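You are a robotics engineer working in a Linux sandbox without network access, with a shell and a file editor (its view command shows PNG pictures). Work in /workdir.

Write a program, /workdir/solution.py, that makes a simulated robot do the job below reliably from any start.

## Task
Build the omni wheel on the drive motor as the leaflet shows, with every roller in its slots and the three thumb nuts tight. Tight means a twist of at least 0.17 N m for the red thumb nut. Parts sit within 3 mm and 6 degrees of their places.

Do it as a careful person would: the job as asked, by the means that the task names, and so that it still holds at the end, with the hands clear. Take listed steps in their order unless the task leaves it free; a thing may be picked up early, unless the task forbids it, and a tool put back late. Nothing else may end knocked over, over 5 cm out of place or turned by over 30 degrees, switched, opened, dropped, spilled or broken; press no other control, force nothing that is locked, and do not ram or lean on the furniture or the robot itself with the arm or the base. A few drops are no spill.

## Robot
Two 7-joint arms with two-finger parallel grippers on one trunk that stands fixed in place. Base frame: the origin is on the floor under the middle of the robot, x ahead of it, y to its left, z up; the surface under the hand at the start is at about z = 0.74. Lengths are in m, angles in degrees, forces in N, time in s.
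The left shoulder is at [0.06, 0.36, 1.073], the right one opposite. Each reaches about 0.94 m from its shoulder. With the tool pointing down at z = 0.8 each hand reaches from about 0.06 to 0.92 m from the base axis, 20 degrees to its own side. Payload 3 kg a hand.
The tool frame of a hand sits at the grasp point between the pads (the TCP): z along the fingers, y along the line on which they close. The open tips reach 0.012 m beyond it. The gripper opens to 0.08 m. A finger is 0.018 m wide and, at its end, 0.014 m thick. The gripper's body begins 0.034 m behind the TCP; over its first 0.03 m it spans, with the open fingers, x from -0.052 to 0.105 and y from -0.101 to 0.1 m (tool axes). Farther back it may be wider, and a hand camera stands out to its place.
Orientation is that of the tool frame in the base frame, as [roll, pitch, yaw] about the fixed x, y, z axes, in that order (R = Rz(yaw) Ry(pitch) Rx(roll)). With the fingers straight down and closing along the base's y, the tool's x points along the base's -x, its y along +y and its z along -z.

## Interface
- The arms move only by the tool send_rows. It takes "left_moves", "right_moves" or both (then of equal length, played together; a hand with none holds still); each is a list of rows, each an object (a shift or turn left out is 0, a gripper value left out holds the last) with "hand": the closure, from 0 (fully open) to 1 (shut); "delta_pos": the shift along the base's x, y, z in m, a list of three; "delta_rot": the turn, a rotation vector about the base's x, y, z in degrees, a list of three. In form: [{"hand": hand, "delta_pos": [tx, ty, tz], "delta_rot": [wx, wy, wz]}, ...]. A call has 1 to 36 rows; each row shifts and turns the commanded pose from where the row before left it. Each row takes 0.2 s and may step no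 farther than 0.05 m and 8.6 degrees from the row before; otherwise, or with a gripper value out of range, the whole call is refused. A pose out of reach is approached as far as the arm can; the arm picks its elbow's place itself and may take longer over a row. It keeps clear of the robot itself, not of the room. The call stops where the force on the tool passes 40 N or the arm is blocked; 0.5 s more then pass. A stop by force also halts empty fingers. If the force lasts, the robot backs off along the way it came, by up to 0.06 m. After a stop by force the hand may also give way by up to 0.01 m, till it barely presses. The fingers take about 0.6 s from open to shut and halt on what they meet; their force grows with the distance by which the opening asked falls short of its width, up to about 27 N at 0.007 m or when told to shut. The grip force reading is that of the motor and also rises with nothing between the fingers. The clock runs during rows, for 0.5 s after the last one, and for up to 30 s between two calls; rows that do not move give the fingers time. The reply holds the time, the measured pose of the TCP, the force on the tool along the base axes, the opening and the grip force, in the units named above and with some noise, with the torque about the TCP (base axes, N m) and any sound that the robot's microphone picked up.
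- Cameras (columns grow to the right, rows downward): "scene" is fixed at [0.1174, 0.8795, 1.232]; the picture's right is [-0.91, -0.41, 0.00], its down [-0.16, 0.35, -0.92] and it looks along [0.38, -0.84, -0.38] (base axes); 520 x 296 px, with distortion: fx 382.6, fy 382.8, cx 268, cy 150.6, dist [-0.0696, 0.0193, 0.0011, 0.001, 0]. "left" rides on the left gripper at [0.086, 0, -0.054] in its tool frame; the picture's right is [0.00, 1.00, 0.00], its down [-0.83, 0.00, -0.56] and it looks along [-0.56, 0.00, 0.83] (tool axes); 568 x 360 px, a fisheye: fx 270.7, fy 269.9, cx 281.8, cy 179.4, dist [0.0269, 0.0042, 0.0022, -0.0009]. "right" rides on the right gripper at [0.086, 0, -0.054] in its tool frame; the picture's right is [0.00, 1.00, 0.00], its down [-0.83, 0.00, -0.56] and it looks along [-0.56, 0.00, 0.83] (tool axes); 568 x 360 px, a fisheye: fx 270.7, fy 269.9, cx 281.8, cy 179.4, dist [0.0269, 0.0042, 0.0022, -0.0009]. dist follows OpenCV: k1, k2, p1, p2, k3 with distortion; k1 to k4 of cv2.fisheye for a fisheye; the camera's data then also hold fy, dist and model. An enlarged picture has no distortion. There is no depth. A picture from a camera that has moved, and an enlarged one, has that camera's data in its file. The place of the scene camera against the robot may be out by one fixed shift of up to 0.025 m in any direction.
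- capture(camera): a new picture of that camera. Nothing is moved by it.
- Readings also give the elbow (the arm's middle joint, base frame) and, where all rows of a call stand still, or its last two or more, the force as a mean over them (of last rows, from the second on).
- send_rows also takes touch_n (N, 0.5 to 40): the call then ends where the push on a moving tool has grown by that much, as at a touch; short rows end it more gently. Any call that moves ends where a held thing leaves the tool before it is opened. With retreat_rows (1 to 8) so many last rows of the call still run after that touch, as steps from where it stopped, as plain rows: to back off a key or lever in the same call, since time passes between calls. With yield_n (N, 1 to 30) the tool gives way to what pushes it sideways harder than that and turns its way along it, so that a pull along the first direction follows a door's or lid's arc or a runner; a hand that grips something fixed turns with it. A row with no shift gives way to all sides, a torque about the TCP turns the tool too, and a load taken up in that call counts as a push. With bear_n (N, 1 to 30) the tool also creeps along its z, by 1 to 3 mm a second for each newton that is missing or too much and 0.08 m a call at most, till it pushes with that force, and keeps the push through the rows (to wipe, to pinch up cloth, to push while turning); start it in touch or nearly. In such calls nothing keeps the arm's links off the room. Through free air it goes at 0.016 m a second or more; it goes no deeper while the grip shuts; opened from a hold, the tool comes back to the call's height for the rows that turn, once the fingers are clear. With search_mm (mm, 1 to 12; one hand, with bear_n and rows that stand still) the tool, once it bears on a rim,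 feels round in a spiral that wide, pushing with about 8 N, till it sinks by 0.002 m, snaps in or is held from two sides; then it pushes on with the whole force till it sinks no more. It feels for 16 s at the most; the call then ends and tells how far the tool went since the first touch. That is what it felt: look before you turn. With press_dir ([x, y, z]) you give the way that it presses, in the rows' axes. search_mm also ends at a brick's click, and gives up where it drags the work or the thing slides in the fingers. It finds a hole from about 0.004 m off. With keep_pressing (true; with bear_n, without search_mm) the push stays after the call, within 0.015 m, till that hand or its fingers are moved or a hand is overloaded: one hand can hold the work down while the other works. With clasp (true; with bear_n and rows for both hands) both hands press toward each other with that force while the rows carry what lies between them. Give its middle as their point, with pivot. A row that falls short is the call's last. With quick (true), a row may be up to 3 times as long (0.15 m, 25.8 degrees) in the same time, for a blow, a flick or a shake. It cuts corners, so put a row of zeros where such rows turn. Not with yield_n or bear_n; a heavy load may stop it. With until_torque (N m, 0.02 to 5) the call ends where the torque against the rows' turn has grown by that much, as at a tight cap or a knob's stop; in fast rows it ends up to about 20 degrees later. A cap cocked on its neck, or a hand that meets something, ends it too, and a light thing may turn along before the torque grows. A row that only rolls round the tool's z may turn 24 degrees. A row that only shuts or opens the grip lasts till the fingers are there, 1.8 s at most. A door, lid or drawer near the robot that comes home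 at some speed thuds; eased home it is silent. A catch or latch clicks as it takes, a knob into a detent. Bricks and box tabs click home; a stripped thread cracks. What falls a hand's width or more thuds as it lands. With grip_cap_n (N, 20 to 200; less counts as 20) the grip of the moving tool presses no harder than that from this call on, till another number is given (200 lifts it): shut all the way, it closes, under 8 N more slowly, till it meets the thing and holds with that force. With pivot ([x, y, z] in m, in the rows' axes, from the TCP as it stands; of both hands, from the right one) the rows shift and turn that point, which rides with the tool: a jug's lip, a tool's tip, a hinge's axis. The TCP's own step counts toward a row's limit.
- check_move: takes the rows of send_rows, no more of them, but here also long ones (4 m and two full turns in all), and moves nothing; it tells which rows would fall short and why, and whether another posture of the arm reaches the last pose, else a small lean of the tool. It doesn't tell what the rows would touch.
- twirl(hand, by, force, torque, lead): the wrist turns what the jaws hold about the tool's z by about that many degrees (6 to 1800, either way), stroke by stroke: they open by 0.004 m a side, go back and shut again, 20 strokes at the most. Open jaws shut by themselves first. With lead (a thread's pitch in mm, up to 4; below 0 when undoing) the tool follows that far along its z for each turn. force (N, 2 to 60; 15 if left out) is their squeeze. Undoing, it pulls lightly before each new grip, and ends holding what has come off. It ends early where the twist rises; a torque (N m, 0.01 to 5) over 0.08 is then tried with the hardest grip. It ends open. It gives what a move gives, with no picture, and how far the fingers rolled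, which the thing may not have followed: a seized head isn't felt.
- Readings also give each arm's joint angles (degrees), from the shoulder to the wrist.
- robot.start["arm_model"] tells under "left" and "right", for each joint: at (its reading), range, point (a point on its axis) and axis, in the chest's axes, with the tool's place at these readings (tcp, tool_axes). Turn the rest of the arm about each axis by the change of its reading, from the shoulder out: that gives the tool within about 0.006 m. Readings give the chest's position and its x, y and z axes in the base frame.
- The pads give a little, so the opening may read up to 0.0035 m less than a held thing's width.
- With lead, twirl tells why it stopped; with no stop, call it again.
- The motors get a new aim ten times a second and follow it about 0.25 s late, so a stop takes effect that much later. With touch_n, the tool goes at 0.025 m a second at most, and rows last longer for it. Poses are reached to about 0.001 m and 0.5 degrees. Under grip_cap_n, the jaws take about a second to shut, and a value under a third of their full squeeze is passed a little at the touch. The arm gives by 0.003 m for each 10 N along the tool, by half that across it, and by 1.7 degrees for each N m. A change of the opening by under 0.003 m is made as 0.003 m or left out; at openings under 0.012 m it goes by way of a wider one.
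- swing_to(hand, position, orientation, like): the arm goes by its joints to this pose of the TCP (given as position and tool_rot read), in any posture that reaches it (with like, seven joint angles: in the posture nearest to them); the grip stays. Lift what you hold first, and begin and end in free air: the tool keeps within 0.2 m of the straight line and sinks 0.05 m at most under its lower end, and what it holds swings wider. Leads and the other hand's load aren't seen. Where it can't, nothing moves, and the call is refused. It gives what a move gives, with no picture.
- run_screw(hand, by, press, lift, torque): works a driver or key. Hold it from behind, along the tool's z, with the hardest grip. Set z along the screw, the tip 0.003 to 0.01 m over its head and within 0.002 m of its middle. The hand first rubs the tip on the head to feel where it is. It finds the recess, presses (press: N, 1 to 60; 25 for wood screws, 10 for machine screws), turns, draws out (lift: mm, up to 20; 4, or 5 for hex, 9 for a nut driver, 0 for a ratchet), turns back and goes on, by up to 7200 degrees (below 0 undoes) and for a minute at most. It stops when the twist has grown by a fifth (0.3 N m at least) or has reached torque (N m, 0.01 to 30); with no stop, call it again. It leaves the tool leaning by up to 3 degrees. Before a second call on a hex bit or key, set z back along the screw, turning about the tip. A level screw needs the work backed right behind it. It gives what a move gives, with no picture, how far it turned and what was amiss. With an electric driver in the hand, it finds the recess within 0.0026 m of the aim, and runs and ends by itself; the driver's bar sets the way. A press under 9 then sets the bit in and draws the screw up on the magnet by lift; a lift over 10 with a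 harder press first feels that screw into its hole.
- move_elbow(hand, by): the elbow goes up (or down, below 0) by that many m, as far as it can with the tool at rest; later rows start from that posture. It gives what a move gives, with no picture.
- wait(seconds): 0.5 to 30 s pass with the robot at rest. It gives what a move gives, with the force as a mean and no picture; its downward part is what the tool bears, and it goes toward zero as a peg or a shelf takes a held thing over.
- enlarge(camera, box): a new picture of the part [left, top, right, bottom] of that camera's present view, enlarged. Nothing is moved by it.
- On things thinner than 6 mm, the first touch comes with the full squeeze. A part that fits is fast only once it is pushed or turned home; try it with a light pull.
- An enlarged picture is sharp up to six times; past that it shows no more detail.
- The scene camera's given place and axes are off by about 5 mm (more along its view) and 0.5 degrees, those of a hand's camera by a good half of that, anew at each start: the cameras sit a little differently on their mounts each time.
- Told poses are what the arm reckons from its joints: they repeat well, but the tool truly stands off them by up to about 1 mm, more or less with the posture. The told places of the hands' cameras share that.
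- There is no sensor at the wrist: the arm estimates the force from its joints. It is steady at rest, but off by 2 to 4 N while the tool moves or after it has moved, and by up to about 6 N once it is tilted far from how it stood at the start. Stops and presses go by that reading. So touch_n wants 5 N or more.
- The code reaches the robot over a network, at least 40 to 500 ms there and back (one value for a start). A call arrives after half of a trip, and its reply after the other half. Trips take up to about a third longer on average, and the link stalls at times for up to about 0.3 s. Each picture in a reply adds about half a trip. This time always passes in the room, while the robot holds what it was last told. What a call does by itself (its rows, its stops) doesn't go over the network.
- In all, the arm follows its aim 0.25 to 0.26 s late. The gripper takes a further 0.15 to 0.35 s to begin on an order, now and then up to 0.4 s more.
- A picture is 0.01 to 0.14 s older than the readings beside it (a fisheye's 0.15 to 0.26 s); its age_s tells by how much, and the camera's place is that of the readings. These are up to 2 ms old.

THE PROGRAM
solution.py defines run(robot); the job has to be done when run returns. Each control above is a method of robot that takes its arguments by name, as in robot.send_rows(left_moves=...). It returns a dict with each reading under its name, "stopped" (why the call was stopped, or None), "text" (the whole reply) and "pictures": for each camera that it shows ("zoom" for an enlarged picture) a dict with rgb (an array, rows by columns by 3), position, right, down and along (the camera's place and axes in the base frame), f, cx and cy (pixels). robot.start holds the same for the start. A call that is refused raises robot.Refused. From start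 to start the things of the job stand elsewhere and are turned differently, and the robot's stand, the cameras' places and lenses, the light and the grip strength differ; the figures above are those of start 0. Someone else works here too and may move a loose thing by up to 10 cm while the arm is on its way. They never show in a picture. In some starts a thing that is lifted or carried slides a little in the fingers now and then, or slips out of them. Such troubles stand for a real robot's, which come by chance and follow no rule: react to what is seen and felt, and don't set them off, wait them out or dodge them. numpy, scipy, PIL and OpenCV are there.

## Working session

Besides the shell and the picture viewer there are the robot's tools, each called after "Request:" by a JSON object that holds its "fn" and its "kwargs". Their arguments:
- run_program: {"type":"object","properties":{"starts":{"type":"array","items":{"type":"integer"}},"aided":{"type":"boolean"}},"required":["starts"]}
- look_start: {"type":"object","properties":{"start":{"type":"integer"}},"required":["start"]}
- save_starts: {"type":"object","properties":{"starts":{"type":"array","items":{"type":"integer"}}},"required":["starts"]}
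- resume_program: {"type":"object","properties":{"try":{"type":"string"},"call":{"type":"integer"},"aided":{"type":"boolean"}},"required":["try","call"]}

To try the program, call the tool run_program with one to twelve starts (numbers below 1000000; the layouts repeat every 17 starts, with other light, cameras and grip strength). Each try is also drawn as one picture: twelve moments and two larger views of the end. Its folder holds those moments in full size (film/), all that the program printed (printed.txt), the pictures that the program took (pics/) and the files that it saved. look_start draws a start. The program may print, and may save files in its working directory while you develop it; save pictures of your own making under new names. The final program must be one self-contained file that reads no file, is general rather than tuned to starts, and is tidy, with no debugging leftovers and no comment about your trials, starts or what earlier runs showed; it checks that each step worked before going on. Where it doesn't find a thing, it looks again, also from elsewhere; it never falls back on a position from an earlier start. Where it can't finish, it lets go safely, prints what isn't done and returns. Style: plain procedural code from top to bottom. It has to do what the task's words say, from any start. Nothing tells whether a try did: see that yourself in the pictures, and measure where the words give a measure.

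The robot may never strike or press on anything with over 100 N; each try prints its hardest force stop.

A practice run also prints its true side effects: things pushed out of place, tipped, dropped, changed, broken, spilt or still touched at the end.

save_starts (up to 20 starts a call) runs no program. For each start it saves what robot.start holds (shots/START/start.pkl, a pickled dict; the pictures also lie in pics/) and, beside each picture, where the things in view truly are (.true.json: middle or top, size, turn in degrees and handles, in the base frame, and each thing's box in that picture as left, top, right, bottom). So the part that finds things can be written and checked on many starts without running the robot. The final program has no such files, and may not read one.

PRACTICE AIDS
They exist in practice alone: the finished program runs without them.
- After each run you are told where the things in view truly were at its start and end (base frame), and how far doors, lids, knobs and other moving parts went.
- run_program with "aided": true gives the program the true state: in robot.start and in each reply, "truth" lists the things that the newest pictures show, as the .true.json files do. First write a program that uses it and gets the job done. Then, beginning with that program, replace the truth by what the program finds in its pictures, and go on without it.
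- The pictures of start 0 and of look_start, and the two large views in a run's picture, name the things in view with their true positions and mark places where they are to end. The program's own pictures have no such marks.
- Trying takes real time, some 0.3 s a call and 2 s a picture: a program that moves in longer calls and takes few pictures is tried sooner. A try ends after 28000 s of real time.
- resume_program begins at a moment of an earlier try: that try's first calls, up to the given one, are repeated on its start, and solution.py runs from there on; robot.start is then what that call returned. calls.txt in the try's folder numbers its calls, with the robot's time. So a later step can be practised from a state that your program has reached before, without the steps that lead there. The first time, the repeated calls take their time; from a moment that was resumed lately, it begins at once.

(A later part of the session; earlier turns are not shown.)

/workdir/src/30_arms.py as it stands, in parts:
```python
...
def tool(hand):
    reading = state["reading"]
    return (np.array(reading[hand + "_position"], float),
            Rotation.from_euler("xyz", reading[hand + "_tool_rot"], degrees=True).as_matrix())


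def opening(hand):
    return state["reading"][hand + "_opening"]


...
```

Request:
{"fn": "run_program", "kwargs": {"starts": [2,3,4,5,7,8,9,10,11,12,13,15], "aided": true}}

```text
start 2: the program ran to its end; ended at 1726 s after 994 calls; force stops 0; side effects: none; picture: runs/027_start2/film.png
truly, at the start (base frame, m): drive motor middle [0.506, 0.169, 0.806], turned -89.0 degrees; brass bush middle [0.358, -0.004, 0.762], turned -147.0 degrees; grey star plate middle [0.4, 0.346, 0.746], turned 10.0 degrees; orange star plate middle [0.599, 0.354, 0.754], turned -94.0 degrees; white star plate middle [0.562, 0.541, 0.744], turned -5.0 degrees; clamp ring middle [0.349, 0.14, 0.743], turned -76.0 degrees; blue roller middle [0.652, -0.011, 0.752], turned -121.0 degrees; blue roller middle [0.67, 0.195, 0.752], turned 176.0 degrees; blue roller middle [0.391, 0.061, 0.752], turned -92.0 degrees; blue roller middle [0.438, -0.306, 0.752], turned -142.0 degrees; blue roller middle [0.691, -0.224, 0.752], turned -71.0 degrees; blue roller middle [0.436, 0.004, 0.752], turned 71.0 degrees; blue roller middle [0.623, 0.096, 0.752], turned 54.0 degrees; blue roller middle [0.346, -0.094, 0.752], turned 65.0 degrees; blue roller middle [0.35, 0.139, 0.755], turned 107.0 degrees; blue roller middle [0.689, -0.012, 0.752], turned -53.0 degrees
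truly, at the end (base frame, m): drive motor middle [0.506, 0.169, 0.806], turned -89.0 degrees; brass bush middle [0.506, 0.169, 0.828], turned -160.0 degrees; grey star plate middle [0.507, 0.169, 0.812], turned 32.0 degrees; orange star plate middle [0.507, 0.169, 0.832], turned -88.0 degrees; white star plate middle [0.507, 0.169, 0.85], turned -29.0 degrees; clamp ring middle [0.507, 0.169, 0.857], turned -89.0 degrees; blue roller middle [0.54, 0.116, 0.842], turned -149.0 degrees; blue roller middle [0.569, 0.171, 0.842], turned -89.0 degrees; blue roller middle [0.56, 0.202, 0.814], turned -59.0 degrees; blue roller middle [0.451, 0.199, 0.814], turned 61.0 degrees; blue roller middle [0.453, 0.136, 0.814], turned -58.0 degrees; blue roller middle [0.505, 0.232, 0.814], turned 2.0 degrees; blue roller middle [0.562, 0.139, 0.814], turned 61.0 degrees; blue roller middle [0.474, 0.223, 0.842], turned 32.0 degrees; blue roller middle [0.444, 0.168, 0.842], turned -88.0 degrees; blue roller middle [0.536, 0.224, 0.842], turned -29.0 degrees

start 3: the program ran to its end; ended at 1235 s after 912 calls; force stops 0; side effects: none; picture: runs/027_start3/film.png
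truly, at the start (base frame, m): drive motor middle [0.456, 0.016, 0.806], turned -92.0 degrees; brass bush middle [0.312, 0.325, 0.762], turned -90.0 degrees; grey star plate middle [0.309, 0.195, 0.746], turned -86.0 degrees; orange star plate middle [0.504, 0.214, 0.754], turned -179.0 degrees; white star plate middle [0.42, 0.459, 0.744], turned -7.0 degrees; clamp ring middle [0.288, -0.038, 0.743], turned -106.0 degrees; blue roller middle [0.441, -0.304, 0.758], turned 5.0 degrees; blue roller middle [0.265, -0.128, 0.752], turned 39.0 degrees; blue roller middle [0.374, -0.287, 0.758], turned 107.0 degrees; blue roller middle [0.453, -0.465, 0.752], turned 74.0 degrees; blue roller middle [0.32, -0.349, 0.752], turned -11.0 degrees; blue roller middle [0.256, -0.386, 0.752], turned -87.0 degrees; blue roller middle [0.217, 0.046, 0.752], turned 180.0 degrees; blue roller middle [0.305, -0.277, 0.752], turned 60.0 degrees; blue roller middle [0.489, -0.21, 0.758], turned 3.0 degrees; blue roller middle [0.568, -0.157, 0.752], turned -84.0 degrees
truly, at the end (base frame, m): drive motor middle [0.456, 0.016, 0.806], turned -92.0 degrees; brass bush middle [0.456, 0.017, 0.828], turned -113.0 degrees; grey star plate middle [0.457, 0.017, 0.812], turned -151.0 degrees; orange star plate middle [0.457, 0.017, 0.832], turned 149.0 degrees; white star plate middle [0.456, 0.016, 0.85], turned -32.0 degrees; clamp ring middle [0.456, 0.016, 0.857], turned -91.0 degrees; blue roller middle [0.403, 0.049, 0.814], turned 59.0 degrees; blue roller middle [0.486, -0.039, 0.842], turned 29.0 degrees; blue roller middle [0.401, -0.014, 0.814], turned 119.0 degrees; blue roller middle [0.51, -0.016, 0.814], turned -121.0 degrees; blue roller middle [0.426, 0.072, 0.842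], turned 29.0 degrees; blue roller middle [0.424, -0.037, 0.842], turned -31.0 degrees; blue roller middle [0.489, 0.07, 0.842], turned 149.0 degrees; blue roller middle [0.52, 0.015, 0.842], turned 89.0 degrees; blue roller middle [0.455, -0.046, 0.814], turned -1.0 degrees; blue roller middle [0.512, 0.047, 0.814], turned -61.0 degrees

start 4: the program ran to its end; ended at 2188 s after 1316 calls; force stops 0; side effects: none; picture: runs/027_start4/film.png
truly, at the start (base frame, m): drive motor middle [0.564, -0.026, 0.806], turned -88.0 degrees; brass bush middle [0.384, -0.001, 0.762], turned -159.0 degrees; grey star plate middle [0.395, 0.147, 0.746], turned 99.0 degrees; orange star plate middle [0.616, 0.174, 0.754], turned -132.0 degrees; white star plate middle [0.697, 0.381, 0.744], turned -7.0 degrees; clamp ring middle [0.43, -0.11, 0.743], turned -87.0 degrees; blue roller middle [0.405, -0.345, 0.752], turned 145.0 degrees; blue roller middle [0.451, 0.006, 0.752], turned -141.0 degrees; blue roller middle [0.582, -0.13, 0.752], turned 164.0 degrees; blue roller middle [0.456, -0.497, 0.752], turned -162.0 degrees; blue roller middle [0.729, 0.017, 0.752], turned -38.0 degrees; blue roller middle [0.476, -0.215, 0.752], turned 175.0 degrees; blue roller middle [0.387, -0.205, 0.752], turned -64.0 degrees; blue roller middle [0.369, -0.159, 0.752], turned -39.0 degrees; blue roller middle [0.585, -0.318, 0.758], turned 140.0 degrees; blue roller middle [0.415, -0.282, 0.752], turned -171.0 degrees
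truly, at the end (base frame, m): drive motor middle [0.565, -0.026, 0.806], turned -87.0 degrees; brass bush middle [0.565, -0.026, 0.828], turned -164.0 degrees; grey star plate middle [0.565, -0.026, 0.812], turned 92.0 degrees; orange star plate middle [0.565, -0.026, 0.832], turned -147.0 degrees; white star plate middle [0.565, -0.026, 0.85], turned -27.0 degrees; clamp ring middle [0.566, -0.026, 0.857], turned -87.0 degrees; blue roller middle [0.536, -0.082, 0.842], turned 153.0 degrees; blue roller middle [0.567, -0.088, 0.814], turned -178.0 degrees; blue roller middle [0.509, 0.003, 0.814], turned -118.0 degrees; blue roller middle [0.621, -0.055, 0.814], turned -118.0 degrees; blue roller middle [0.588, 0.119, 0.759], turned 96.0 degrees; blue roller middle [0.562, 0.037, 0.814], turned -178.0 degrees; blue roller middle [0.628, -0.022, 0.842], turned -88.0 degrees; blue roller middle [0.594, 0.03, 0.842], turned -28.0 degrees; blue roller middle [0.502, -0.028, 0.842], turned 92.0 degrees; blue roller middle [0.599, -0.079, 0.842], turned 33.0 degrees

start 5: the program ran to its end; ended at 1233 s after 917 calls; force stops 0; side effects: none; picture: runs/027_start5/film.png
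truly, at the start (base frame, m): drive motor middle [0.421, 0.057, 0.806], turned -88.0 degrees; brass bush middle [0.301, 0.118, 0.762], turned -112.0 degrees; grey star plate middle [0.3, 0.235, 0.746], turned -98.0 degrees; orange star plate middle [0.482, 0.282, 0.754], turned -93.0 degrees; white star plate middle [0.505, 0.477, 0.744], turned -30.0 degrees; clamp ring middle [0.269, 0.017, 0.743], turned -81.0 degrees; blue roller middle [0.266, -0.2, 0.752], turned 140.0 degrees; blue roller middle [0.337, -0.262, 0.752], turned 110.0 degrees; blue roller middle [0.212, -0.125, 0.752], turned -106.0 degrees; blue roller middle [0.564, -0.127, 0.752], turned 87.0 degrees; blue roller middle [0.234, -0.266, 0.752], turned -18.0 degrees; blue roller middle [0.302, -0.328, 0.752], turned 179.0 degrees; blue roller middle [0.287, -0.06, 0.752], turned -130.0 degrees; blue roller middle [0.215, 0.048, 0.752], turned 53.0 degrees; blue roller middle [0.368, -0.145, 0.758], turned -81.0 degrees; blue roller middle [0.34, 0.027, 0.752], turned -107.0 degrees
truly, at the end (base frame, m): drive motor middle [0.42, 0.057, 0.806], turned -87.0 degrees; brass bush middle [0.42, 0.057, 0.828], turned -138.0 degrees; grey star plate middle [0.42, 0.056, 0.812], turned -146.0 degrees; orange star plate middle [0.42, 0.057, 0.832], turned -146.0 degrees; white star plate middle [0.42, 0.057, 0.85], turned -86.0 degrees; clamp ring middle [0.42, 0.056, 0.857], turned -86.0 degrees; blue roller middle [0.416, 0.119, 0.814], turned -176.0 degrees; blue roller middle [0.363, 0.084, 0.814], turned -116.0 degrees; blue roller middle [0.482, 0.061, 0.842], turned -86.0 degrees; blue roller middle [0.477, 0.029, 0.814], turned 64.0 degrees; blue roller middle [0.357, 0.052, 0.842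], turned -86.0 degrees; blue roller middle [0.448, 0.113, 0.842], turned 154.0 degrees; blue roller middle [0.455, 0.005, 0.842], turned -146.0 degrees; blue roller middle [0.392, 0.0, 0.842], turned 154.0 degrees; blue roller middle [0.424, -0.006, 0.814], turned 4.0 degrees; blue roller middle [0.472, 0.092, 0.814], turned -56.0 degrees
Not done

start 7: the program ran to its end; ended at 1676 s after 989 calls; force stops 0; side effects: none; picture: runs/027_start7/film.png
truly, at the start (base frame, m): drive motor middle [0.494, -0.029, 0.806], turned 87.0 degrees; brass bush middle [0.338, 0.025, 0.762], turned -147.0 degrees; grey star plate middle [0.387, 0.171, 0.746], turned -121.0 degrees; orange star plate middle [0.579, 0.147, 0.754], turned 178.0 degrees; white star plate middle [0.535, 0.378, 0.744], turned 167.0 degrees; clamp ring middle [0.333, -0.213, 0.743], turned -178.0 degrees; blue roller middle [0.625, -0.04, 0.752], turned -20.0 degrees; blue roller middle [0.443, -0.353, 0.754], turned 164.0 degrees; blue roller middle [0.52, -0.531, 0.752], turned 138.0 degrees; blue roller middle [0.354, -0.348, 0.752], turned 104.0 degrees; blue roller middle [0.65, -0.396, 0.752], turned 64.0 degrees; blue roller middle [0.423, -0.27, 0.752], turned -15.0 degrees; blue roller middle [0.531, -0.278, 0.758], turned -27.0 degrees; blue roller middle [0.33, -0.054, 0.752], turned -101.0 degrees; blue roller middle [0.429, -0.508, 0.752], turned -133.0 degrees; blue roller middle [0.543, -0.189, 0.758], turned -74.0 degrees
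truly, at the end (base frame, m): drive motor middle [0.494, -0.029, 0.806], turned 87.0 degrees; brass bush middle [0.494, -0.029, 0.828], turned -133.0 degrees; grey star plate middle [0.494, -0.029, 0.812], turned -93.0 degrees; orange star plate middle [0.493, -0.029, 0.832], turned 147.0 degrees; white star plate middle [0.494, -0.029, 0.85], turned 147.0 degrees; clamp ring middle [0.494, -0.029, 0.857], turned 87.0 degrees; blue roller middle [0.459, -0.082, 0.842], turned -33.0 degrees; blue roller middle [0.441, 0.006, 0.814], turned -123.0 degrees; blue roller middle [0.55, -0.001, 0.814], turned 117.0 degrees; blue roller middle [0.528, 0.024, 0.842], turned 147.0 degrees; blue roller middle [0.438, -0.057, 0.814], turned 117.0 degrees; blue roller middle [0.497, 0.034, 0.814], turned -3.0 degrees; blue roller middle [0.49, -0.092, 0.814], turned -3.0 degrees; blue roller middle [0.547, -0.063, 0.814], turned -123.0 degrees; blue roller middle [0.556, -0.033, 0.842], turned -93.0 degrees; blue roller middle [0.43, -0.026, 0.842], turned -93.0 degrees
Not done

start 8: the program ran to its end; ended at 1594 s after 1045 calls; force stops 0; side effects: none; picture: runs/027_start8/film.png
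truly, at the start (base frame, m): drive motor middle [0.415, 0.115, 0.806], turned -94.0 degrees; brass bush middle [0.241, 0.149, 0.762], turned -108.0 degrees; grey star plate middle [0.302, 0.296, 0.746], turned -93.0 degrees; orange star plate middle [0.486, 0.315, 0.754], turned -86.0 degrees; white star plate middle [0.548, 0.524, 0.744], turned -30.0 degrees; clamp ring middle [0.244, 0.032, 0.743], turned -178.0 degrees; blue roller middle [0.306, -0.147, 0.752], turned 3.0 degrees; blue roller middle [0.318, -0.325, 0.752], turned 119.0 degrees; blue roller middle [0.308, -0.256, 0.752], turned 169.0 degrees; blue roller middle [0.278, -0.051, 0.752], turned -94.0 degrees; blue roller middle [0.425, -0.237, 0.758], turned 125.0 degrees; blue roller middle [0.647, -0.271, 0.752], turned -100.0 degrees; blue roller middle [0.53, 0.054, 0.752], turned -5.0 degrees; blue roller middle [0.228, -0.143, 0.752], turned 5.0 degrees; blue roller middle [0.507, -0.083, 0.758], turned 151.0 degrees; blue roller middle [0.335, 0.007, 0.752], turned 9.0 degrees
truly, at the end (base frame, m): drive motor middle [0.416, 0.115, 0.806], turned -94.0 degrees; brass bush middle [0.415, 0.115, 0.828], turned -104.0 degrees; grey star plate middle [0.415, 0.115, 0.812], turned -93.0 degrees; orange star plate middle [0.415, 0.116, 0.832], turned -93.0 degrees; white star plate middle [0.415, 0.116, 0.85], turned -93.0 degrees; clamp ring middle [0.416, 0.116, 0.857], turned -154.0 degrees; blue roller middle [0.363, 0.15, 0.814], turned 56.0 degrees; blue roller middle [0.443, 0.059, 0.842], turned -154.0 degrees; blue roller middle [0.38, 0.063, 0.842], turned 147.0 degrees; blue roller middle [0.471, 0.144, 0.814], turned 117.0 degrees; blue roller middle [0.352, 0.119, 0.842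], turned 87.0 degrees; blue roller middle [0.45, 0.168, 0.842], turned -33.0 degrees; blue roller middle [0.419, 0.178, 0.814], turned 177.0 degrees; blue roller middle [0.387, 0.172, 0.842], turned 27.0 degrees; blue roller middle [0.411, 0.053, 0.814], turned 177.0 degrees; blue roller middle [0.468, 0.081, 0.814], turned 56.0 degrees

start 9: the program ran to its end; ended at 1437 s after 968 calls; force stops 0; side effects: none; picture: runs/027_start9/film.png
truly, at the start (base frame, m): drive motor middle [0.549, 0.058, 0.806], turned -77.0 degrees; brass bush middle [0.392, 0.097, 0.762], turned 75.0 degrees; grey star plate middle [0.339, 0.227, 0.746], turned -86.0 degrees; orange star plate middle [0.534, 0.296, 0.754], turned -93.0 degrees; white star plate middle [0.346, 0.436, 0.744], turned 17.0 degrees; clamp ring middle [0.305, 0.009, 0.743], turned -76.0 degrees; blue roller middle [0.639, -0.396, 0.752], turned -34.0 degrees; blue roller middle [0.418, -0.02, 0.752], turned 30.0 degrees; blue roller middle [0.542, -0.226, 0.758], turned 102.0 degrees; blue roller middle [0.291, -0.058, 0.752], turned 22.0 degrees; blue roller middle [0.279, -0.098, 0.752], turned -79.0 degrees; blue roller middle [0.423, -0.297, 0.758], turned -73.0 degrees; blue roller middle [0.355, -0.082, 0.752], turned -152.0 degrees; blue roller middle [0.62, -0.264, 0.752], turned 151.0 degrees; blue roller middle [0.382, 0.017, 0.752], turned 99.0 degrees; blue roller middle [0.552, -0.024, 0.752], turned -5.0 degrees
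truly, at the end (base frame, m): drive motor middle [0.549, 0.058, 0.806], turned -77.0 degrees; brass bush middle [0.549, 0.057, 0.828], turned 69.0 degrees; grey star plate middle [0.549, 0.057, 0.812], turned -77.0 degrees; orange star plate middle [0.549, 0.057, 0.832], turned -137.0 degrees; white star plate middle [0.549, 0.057, 0.85], turned -17.0 degrees; clamp ring middle [0.549, 0.057, 0.857], turned -77.0 degrees; blue roller middle [0.563, -0.005, 0.814], turned 13.0 degrees; blue roller middle [0.488, 0.043, 0.842], turned 103.0 degrees; blue roller middle [0.595, 0.1, 0.814], turned 133.0 degrees; blue roller middle [0.505, 0.103, 0.842], turned 43.0 degrees; blue roller middle [0.61, 0.072, 0.842], turned -77.0 degrees; blue roller middle [0.53, -0.003, 0.842], turned -17.0 degrees; blue roller middle [0.609, 0.039, 0.814], turned -107.0 degrees; blue roller middle [0.503, 0.014, 0.814], turned 133.0 degrees; blue roller middle [0.567, 0.117, 0.842], turned -17.0 degrees; blue roller middle [0.489, 0.076, 0.814], turned 73.0 degrees
Not done

start 10: the program ran to its end; ended at 1279 s after 873 calls; force stops 0; side effects: none; picture: runs/027_start10/film.png
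truly, at the start (base frame, m): drive motor middle [0.509, 0.04, 0.806], turned 62.0 degrees; brass bush middle [0.393, 0.119, 0.762], turned 88.0 degrees; grey star plate middle [0.315, 0.26, 0.746], turned -138.0 degrees; orange star plate middle [0.517, 0.236, 0.754], turned -98.0 degrees; white star plate middle [0.525, 0.532, 0.744], turned -114.0 degrees; clamp ring middle [0.326, -0.002, 0.743], turned -78.0 degrees; blue roller middle [0.271, 0.09, 0.752], turned 157.0 degrees; blue roller middle [0.307, -0.312, 0.752], turned -104.0 degrees; blue roller middle [0.596, -0.27, 0.752], turned -113.0 degrees; blue roller middle [0.326, -0.005, 0.755], turned -63.0 degrees; blue roller middle [0.287, -0.099, 0.752], turned -19.0 degrees; blue roller middle [0.331, -0.384, 0.752], turned -174.0 degrees; blue roller middle [0.487, -0.317, 0.758], turned -68.0 degrees; blue roller middle [0.339, -0.31, 0.752], turned 97.0 degrees; blue roller middle [0.301, -0.165, 0.752], turned 140.0 degrees; blue roller middle [0.601, -0.105, 0.752], turned 99.0 degrees
truly, at the end (base frame, m): drive motor middle [0.509, 0.041, 0.806], turned 62.0 degrees; brass bush middle [0.509, 0.04, 0.828], turned 44.0 degrees; grey star plate middle [0.509, 0.04, 0.812], turned -178.0 degrees; orange star plate middle [0.509, 0.04, 0.832], turned -118.0 degrees; white star plate middle [0.509, 0.04, 0.85], turned -178.0 degrees; clamp ring middle [0.509, 0.041, 0.857], turned -58.0 degrees; blue roller middle [0.506, 0.103, 0.842], turned -178.0 degrees; blue roller middle [0.562, 0.074, 0.842], turned -58.0 degrees; blue roller middle [0.571, 0.042, 0.814], turned -88.0 degrees; blue roller middle [0.542, -0.013, 0.814], turned -148.0 degrees; blue roller middle [0.446, 0.038, 0.814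], turned 92.0 degrees; blue roller middle [0.565, 0.011, 0.842], turned -118.0 degrees; blue roller middle [0.538, 0.095, 0.814], turned -28.0 degrees; blue roller middle [0.453, 0.069, 0.842], turned 62.0 degrees; blue roller middle [0.475, 0.094, 0.814], turned -148.0 degrees; blue roller middle [0.626, 0.055, 0.752], turned 92.0 degrees

start 11: the program ran to its end; ended at 1745 s after 1028 calls; force stops 0; side effects: none; picture: runs/027_start11/film.png
truly, at the start (base frame, m): drive motor middle [0.592, 0.028, 0.806], turned 91.0 degrees; brass bush middle [0.333, 0.4, 0.762], turned -146.0 degrees; grey star plate middle [0.411, 0.227, 0.746], turned -94.0 degrees; orange star plate middle [0.596, 0.217, 0.754], turned -103.0 degrees; white star plate middle [0.584, 0.401, 0.744], turned -91.0 degrees; clamp ring middle [0.373, -0.054, 0.743], turned 54.0 degrees; blue roller middle [0.42, -0.413, 0.752], turned -168.0 degrees; blue roller middle [0.403, 0.048, 0.752], turned -72.0 degrees; blue roller middle [0.408, -0.261, 0.752], turned -92.0 degrees; blue roller middle [0.467, -0.087, 0.752], turned 55.0 degrees; blue roller middle [0.602, -0.33, 0.758], turned -121.0 degrees; blue roller middle [0.583, -0.47, 0.752], turned -125.0 degrees; blue roller middle [0.635, -0.125, 0.752], turned 79.0 degrees; blue roller middle [0.536, -0.079, 0.752], turned 3.0 degrees; blue roller middle [0.478, -0.005, 0.752], turned 72.0 degrees; blue roller middle [0.67, -0.371, 0.752], turned -81.0 degrees
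truly, at the end (base frame, m): drive motor middle [0.592, 0.028, 0.806], turned 91.0 degrees; brass bush middle [0.592, 0.027, 0.828], turned -173.0 degrees; grey star plate middle [0.592, 0.027, 0.812], turned -149.0 degrees; orange star plate middle [0.592, 0.027, 0.832], turned -89.0 degrees; white star plate middle [0.592, 0.028, 0.85], turned -149.0 degrees; clamp ring middle [0.592, 0.028, 0.857], turned 91.0 degrees; blue roller middle [0.647, -0.003, 0.814], turned -119.0 degrees; blue roller middle [0.538, -0.005, 0.814], turned -59.0 degrees; blue roller middle [0.591, 0.09, 0.814], turned -179.0 degrees; blue roller middle [0.56, 0.081, 0.842], turned 31.0 degrees; blue roller middle [0.622, 0.082, 0.842], turned -29.0 degrees; blue roller middle [0.529, 0.026, 0.842], turned -89.0 degrees; blue roller middle [0.537, 0.058, 0.814], turned -119.0 degrees; blue roller middle [0.593, -0.036, 0.814], turned 1.0 degrees; blue roller middle [0.646, 0.059, 0.814], turned 121.0 degrees; blue roller middle [0.561, -0.028, 0.842], turned -29.0 degrees

start 12: the program ran to its end; ended at 1799 s after 1188 calls; force stops 0; side effects: none; picture: runs/027_start12/film.png
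truly, at the start (base frame, m): drive motor middle [0.419, 0.102, 0.806], turned -89.0 degrees; brass bush middle [0.527, 0.167, 0.762], turned -37.0 degrees; grey star plate middle [0.298, 0.317, 0.746], turned -91.0 degrees; orange star plate middle [0.516, 0.299, 0.754], turned -175.0 degrees; white star plate middle [0.346, 0.513, 0.744], turned 35.0 degrees; clamp ring middle [0.27, 0.162, 0.743], turned -107.0 degrees; blue roller middle [0.398, -0.407, 0.752], turned 164.0 degrees; blue roller middle [0.302, 0.014, 0.752], turned 55.0 degrees; blue roller middle [0.344, 0.013, 0.752], turned -121.0 degrees; blue roller middle [0.572, -0.068, 0.752], turned 72.0 degrees; blue roller middle [0.256, -0.255, 0.752], turned -36.0 degrees; blue roller middle [0.657, -0.191, 0.752], turned -62.0 degrees; blue roller middle [0.224, -0.101, 0.752], turned -99.0 degrees; blue roller middle [0.253, 0.19, 0.759], turned 36.0 degrees; blue roller middle [0.422, -0.265, 0.758], turned 120.0 degrees; blue roller middle [0.501, -0.198, 0.758], turned -178.0 degrees
truly, at the end (base frame, m): drive motor middle [0.418, 0.102, 0.806], turned -89.0 degrees; brass bush middle [0.418, 0.102, 0.828], turned -7.0 degrees; grey star plate middle [0.419, 0.101, 0.812], turned -89.0 degrees; orange star plate middle [0.419, 0.101, 0.832], turned -149.0 degrees; white star plate middle [0.418, 0.101, 0.85], turned -29.0 degrees; clamp ring middle [0.419, 0.101, 0.857], turned -89.0 degrees; blue roller middle [0.356, -0.281, 0.758], turned -177.0 degrees; blue roller middle [0.356, 0.101, 0.842], turned 92.0 degrees; blue roller middle [0.364, 0.132, 0.814], turned -119.0 degrees; blue roller middle [0.474, 0.071, 0.814], turned 61.0 degrees; blue roller middle [0.418, 0.164, 0.814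], turned 1.0 degrees; blue roller middle [0.451, 0.048, 0.842], turned -149.0 degrees; blue roller middle [0.386, 0.155, 0.842], turned -149.0 degrees; blue roller middle [0.482, 0.102, 0.842], turned 91.0 degrees; blue roller middle [0.42, 0.039, 0.814], turned -179.0 degrees; blue roller middle [0.365, 0.069, 0.814], turned 121.0 degrees
Not done

start 13: the program ran to its end; ended at 1727 s after 1209 calls; force stops 0; side effects: none; picture: runs/027_start13/film.png
truly, at the start (base frame, m): drive motor middle [0.43, 0.163, 0.806], turned -88.0 degrees; brass bush middle [0.218, 0.452, 0.762], turned 40.0 degrees; grey star plate middle [0.28, 0.325, 0.746], turned 85.0 degrees; orange star plate middle [0.482, 0.396, 0.754], turned -114.0 degrees; white star plate middle [0.368, 0.621, 0.744], turned -173.0 degrees; clamp ring middle [0.27, 0.12, 0.743], turned -78.0 degrees; blue roller middle [0.264, 0.205, 0.752], turned -23.0 degrees; blue roller middle [0.504, 0.009, 0.758], turned 177.0 degrees; blue roller middle [0.237, 0.114, 0.759], turned 132.0 degrees; blue roller middle [0.303, 0.013, 0.752], turned 101.0 degrees; blue roller middle [0.217, -0.03, 0.752], turned -95.0 degrees; blue roller middle [0.403, 0.034, 0.758], turned 3.0 degrees; blue roller middle [0.267, -0.107, 0.752], turned 161.0 degrees; blue roller middle [0.244, -0.21, 0.752], turned 85.0 degrees; blue roller middle [0.544, -0.043, 0.752], turned -7.0 degrees; blue roller middle [0.431, -0.123, 0.758], turned 109.0 degrees
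truly, at the end (base frame, m): drive motor middle [0.43, 0.163, 0.806], turned -87.0 degrees; brass bush middle [0.43, 0.163, 0.828], turned -28.0 degrees; grey star plate middle [0.43, 0.163, 0.812], turned 93.0 degrees; orange star plate middle [0.43, 0.162, 0.832], turned -147.0 degrees; white star plate middle [0.43, 0.162, 0.85], turned 153.0 degrees; clamp ring middle [0.43, 0.162, 0.857], turned -87.0 degrees; blue roller middle [0.493, 0.166, 0.842], turned 93.0 degrees; blue roller middle [0.433, 0.1, 0.814], turned -177.0 degrees; blue roller middle [0.401, 0.107, 0.842], turned -27.0 degrees; blue roller middle [0.486, 0.134, 0.814], turned -117.0 degrees; blue roller middle [0.374, 0.191, 0.814], turned -117.0 degrees; blue roller middle [0.458, 0.219, 0.842], turned 153.0 degrees; blue roller middle [0.427, 0.225, 0.814], turned -177.0 degrees; blue roller middle [0.367, 0.159, 0.842], turned 93.0 degrees; blue roller middle [0.464, 0.109, 0.842], turned 33.0 degrees; blue roller middle [0.395, 0.215, 0.842], turned -147.0 degrees

start 15: the program ran to its end; ended at 1428 s after 1058 calls; force stops 0; side effects: none; picture: runs/027_start15/film.png
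truly, at the start (base frame, m): drive motor middle [0.461, 0.073, 0.806], turned -88.0 degrees; brass bush middle [0.357, -0.135, 0.762], turned 36.0 degrees; grey star plate middle [0.36, 0.249, 0.746], turned -70.0 degrees; orange star plate middle [0.558, 0.268, 0.754], turned -95.0 degrees; white star plate middle [0.371, 0.487, 0.744], turned 123.0 degrees; clamp ring middle [0.315, 0.015, 0.743], turned -80.0 degrees; blue roller middle [0.25, 0.019, 0.752], turned -81.0 degrees; blue roller middle [0.645, -0.124, 0.752], turned -164.0 degrees; blue roller middle [0.35, -0.343, 0.752], turned -141.0 degrees; blue roller middle [0.438, -0.341, 0.758], turned -30.0 degrees; blue roller middle [0.292, -0.065, 0.752], turned 39.0 degrees; blue roller middle [0.684, -0.189, 0.752], turned -9.0 degrees; blue roller middle [0.427, -0.102, 0.758], turned 93.0 degrees; blue roller middle [0.597, 0.088, 0.752], turned -32.0 degrees; blue roller middle [0.312, -0.263, 0.752], turned -126.0 degrees; blue roller middle [0.578, 0.026, 0.752], turned 178.0 degrees
truly, at the end (base frame, m): drive motor middle [0.461, 0.073, 0.806], turned -88.0 degrees; brass bush middle [0.461, 0.072, 0.828], turned 37.0 degrees; grey star plate middle [0.462, 0.072, 0.812], turned -87.0 degrees; orange star plate middle [0.462, 0.072, 0.832], turned -147.0 degrees; white star plate middle [0.462, 0.072, 0.85], turned 93.0 degrees; clamp ring middle [0.461, 0.073, 0.857], turned -87.0 degrees; blue roller middle [0.427, 0.125, 0.842], turned 33.0 degrees; blue roller middle [0.524, 0.076, 0.842], turned -87.0 degrees; blue roller middle [0.49, 0.128, 0.842], turned -27.0 degrees; blue roller middle [0.405, 0.101, 0.814], turned 63.0 degrees; blue roller middle [0.496, 0.02, 0.842],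 turned 33.0 degrees; blue roller middle [0.409, 0.038, 0.814], turned 123.0 degrees; blue roller middle [0.517, 0.044, 0.814], turned 63.0 degrees; blue roller middle [0.399, 0.069, 0.842], turned -87.0 degrees; blue roller middle [0.433, 0.017, 0.842], turned -27.0 degrees; blue roller middle [0.464, 0.01, 0.814], turned -177.0 degrees
```

```bash
cd /workdir; cat > tmp/ls3.sh <<'EOF'
#!/bin/sh
for d in /workdir/runs/$1*; do echo "== $(basename $d)"; grep -E "INJECTED|PERCHED|PINCH|TROUBLE|CRASH|  !|GAVEUP" $d/log.txt | grep -v "injected drop" | grep -v "heard: thud$" | sed -E 's/the force on the tool changed by.*/touch/; s/ star plate//; s/blue roller/ro/; s/red thumb //; s/  +/ /g; s/TROUBLE Trying again: /T:/; s/INJECTED (\w+) at .* d ([0-9]+) opening.*/@\1\2/; s/^ *[0-9.]+ //; s/thing lean ([0-9]+) penalty.*PINCH/PINCH\1/; s/PERCHED (\w+) .*lean/PER \1/; s/the //g; s/! .*left tool.*/slip/; s/is not where it was/notthere/; s/lies another way.*/otherway/; s/TROUBLE Not done.*/NOTDONE/' | cut -c1-90 | tr '\n' ';' ; echo; done
EOF
chmod +x tmp/ls3.sh; tmp/ls3.sh 027
```

```text
== 027_start10
c219 ! send_rows | heard: thud, thud;c222 @ro130;c272 @ro63;c326 @ro65;c361 PINCH90;c510 slip;c510 T:ro slipped out of fingers;c581 T:no hand can take ro;c589 GAVEUP ro [(array([626.2, 55.8, 752.5]), 119)];c589 T:no hand can take ro;c630 T:white is not seen in its place;c694 slip;c694 T:nut slipped out of fingers;c752 @nut131;c776 @nut40;c781 PER nut 0;c799 @nut26;c804 PER nut 0;
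== 027_start11
c279 @ro71;c303 @ro71;c327 @ro73;c339 T:ro notthere;c430 PINCH90;c732 T:white is not seen in its place;c799 @nut46;c826 @nut70;c831 PER nut 0;c878 @nut37;c883 PER nut 124;c883 PINCH124;c905 T:nut otherway;c920 T:swing_to was refused: it found no way there; nothing moved;c931 T:nut notthere;c966 PINCH0;
== 027_start12
c107 PINCH90;c246 @ro113;c302 @ro64;c387 @ro389;c557 T:ro notthere;c566 T:ro notthere;c601 T:ro notthere;c610 T:ro notthere;c619 T:ro notthere;c628 T:ro notthere;c640 T:ro notthere;c649 T:ro notthere;c661 T:ro notthere;c670 T:ro notthere;c679 T:ro notthere;c688 T:ro notthere;c697 T:ro notthere;c709 T:ro notthere;c728 T:ro notthere;c740 T:ro notthere;c749 T:ro notthere;c758 T:ro notthere;c770 T:ro notthere;c779 T:ro notthere;c791 T:ro notthere;c800 T:ro notthere;c809 T:ro notthere;c818 T:ro notthere;c830 T:ro notthere;c844 T:ro notthere;c853 T:ro notthere;c862 T:ro notthere;c876 GAVEUP ro [(array([304.6, 14.7, 752.5]), 142), (array([192.5, 290.8, 752.5]), 295)];c876 T:ro notthere;c936 PINCH90;c1065 @nut70;c1086 @nut119;c1107 @nut105;c1177 T:no hand can take nut;c1185 GAVEUP nut [(array([507.2, 123.7, 756. ]), 91)];c1185 T:no hand can take nut;c1188 NOTDONE;
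== 027_start13
c154 T:grip on ro closed to 0.0 mm;c235 @ro143;c258 @ro62;c388 PINCH90;c402 slip;c402 T:ro slipped out of fingers;c527 T:grip on ro closed to 0.0 mm;c552 @ro111;c790 T:white is not seen in its place;c856 slip;c856 T:nut slipped out of fingers;c879 @nut70;c903 @nut34;c908 PER nut 12;c915 T:there is no room to grip nut that way;c934 @nut29;c969 T:nut otherway;c1004 T:nut notthere;c1065 PINCH107;c1071 T:nut notthere;c1076 PINCH90;c1084 T:fingers met something over nut;c1089 PINCH90;c1097 T:fingers met something over nut;c1102 PINCH90;c1126 T:nut notthere;c1131 PINCH90;c1153 PINCH90;c1167 T:nut slipped out of fingers;
== 027_start15
c147 T:ro notthere;c229 @ro65;c316 @ro81;c348 T:right arm has no clear way;c349 T:right arm has no clear way;c412 T:right arm has no clear way;c413 T:right arm has no clear way;c491 @ro99;c617 T:fingers met something over clamp ring;c673 PINCH90;c699 T:ro notthere;c789 T:fingers met something over clamp ring;c836 T:fingers met something over nut;c890 @nut46;c895 PER nut 0;c913 @nut38;c918 PER nut 0;c969 @nut29;c974 PER nut 49;c978 T:nut otherway;c982 T:nut notthere;c987 PER nut 52;c991 T:nut notthere;c995 PER nut 52;c1002 T:there is no room to grip nut that way;c1003 PINCH52;
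== 027_start2
c253 @ro41;c295 @ro66;c346 @ro81;c386 PINCH90;c500 T:ro notthere;c791 @nut26;c796 PER nut 0;c836 T:fingers met something over nut;c865 @nut48;c870 PER nut 9;c888 @nut36;c893 PER nut 27;c900 T:there is no room to grip nut that way;c901 PINCH25;c921 T:nut notthere;
== 027_start3
c249 @ro377;c480 @ro80;c536 @ro62;c633 T:white is not seen in its place;c687 T:nut notthere;c711 @nut34;c716 PER nut 9;c732 @nut32;c737 PER nut 50;c741 T:nut notthere;c745 PER nut 49;c749 T:nut notthere;c753 PER nut 55;c765 T:there is no room to grip nut that way;c766 PINCH54;c786 T:nut notthere;c810 @nut156;
== 027_start4
c223 @ro109;c364 @ro62;c480 @ro107;c841 T:a ro is missing;c943 GAVEUP ro [];c943 T:a ro is missing;c985 T:white is not seen in its place;c1053 @nut37;c1080 PER nut 68;c1080 PINCH68;c1084 T:nut otherway;c1084 PINCH79;c1123 @nut110;c1144 @nut22;c1149 PER nut 112;c1153 T:nut otherway;c1158 T:nut notthere;c1163 PER nut 62;c1167 T:nut notthere;c1172 PER nut 62;c1176 T:nut notthere;c1180 PER nut 62;c1187 T:there is no room to grip nut that way;c1188 PINCH60;c1210 T:nut otherway;c1274 T:there is no room to grip nut that way;c1292 T:left arm has no clear way;
== 027_start5
c221 @ro94;c303 @ro55;c327 @ro80;c391 T:ro is not seen in its place;c499 T:there is no room to grip ro that way;c681 T:white is not seen in its place;c776 @nut60;c821 @nut112;c826 PINCH0;c867 @nut153;c906 T:no hand can take nut;c914 GAVEUP nut [(array([502. , 47.7, 754.7]), 82)];c914 T:no hand can take nut;c917 NOTDONE;
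== 027_start7
c59 T:brass bush notthere;c203 slip;c207 @ro96;c261 @ro383;c308 @ro60;c321 T:fingers met something over ro;c338 slip;c338 T:ro slipped out of fingers;c417 slip;c417 T:orange slipped out of fingers;c563 slip;c563 T:ro slipped out of fingers;c766 T:clamp ring does not go down;c770 T:clamp ring is not seen well in fingers;c819 T:clamp ring does not go down;c823 T:clamp ring is not seen well in fingers;c886 @nut26;c891 PER nut 0;c910 @nut29;c915 PER nut 0;c934 @nut29;c939 PER nut 47;c943 T:nut notthere;c947 PER nut 152;c954 T:nut otherway;c970 T:no hand can take nut;c986 GAVEUP nut [(array([490.6, -30.3, 863. ]), 4), (array([ 363. , -429.3, 756. ]), 421),;c986 T:no hand can take nut;c989 NOTDONE;
== 027_start8
c60 T:brass bush notthere;c254 @ro55;c293 @ro115;c347 @ro70;c551 T:right arm has no clear way;c552 T:right arm has no clear way;c823 @nut135;c847 @nut84;c870 @nut60;c908 PINCH0;c959 PINCH180;c1002 T:nut otherway;
== 027_start9
c385 @ro72;c409 @ro193;c448 @ro36;c611 PINCH90;c662 PINCH90;c804 @nut21;c809 PER nut 57;c813 T:nut notthere;c817 PER nut 57;c821 T:nut notthere;c825 PER nut 57;c829 T:nut otherway;c848 @nut85;c900 @nut62;c914 T:nut notthere;c946 PINCH136;c952 T:nut otherway;c957 T:no hand can take nut;c965 GAVEUP nut [(array([472.3, 28.4, 756.5]), 82)];c965 T:no hand can take nut;c968 NOTDONE;
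```

```bash
cd /workdir && ls && wc -l src/*.py && cat mk.sh && ls runs | tail -15
```

```text
blob.py
dev
mk.sh
pics
runs
shots
solution.py
src
src_v1
src_v2
start0
tmp
   93 src/00_head.py
  182 src/10_parts.py
  149 src/20_vision.py
  223 src/25_finding.py
  248 src/30_arms.py
   80 src/35_cameras.py
  184 src/40_scene.py
  215 src/50_planning.py
  115 src/60_handling.py
  337 src/70_steps.py
 1826 total
#!/bin/sh
cd /workdir; cat src/*.py "$@" > solution.py; python3 -m py_compile solution.py && rm -rf __pycache__ && wc -l solution.py
026_start6
026_start7
026_start9
027_start10
027_start11
027_start12
027_start13
027_start15
027_start2
027_start3
027_start4
027_start5
027_start7
027_start8
027_start9
```

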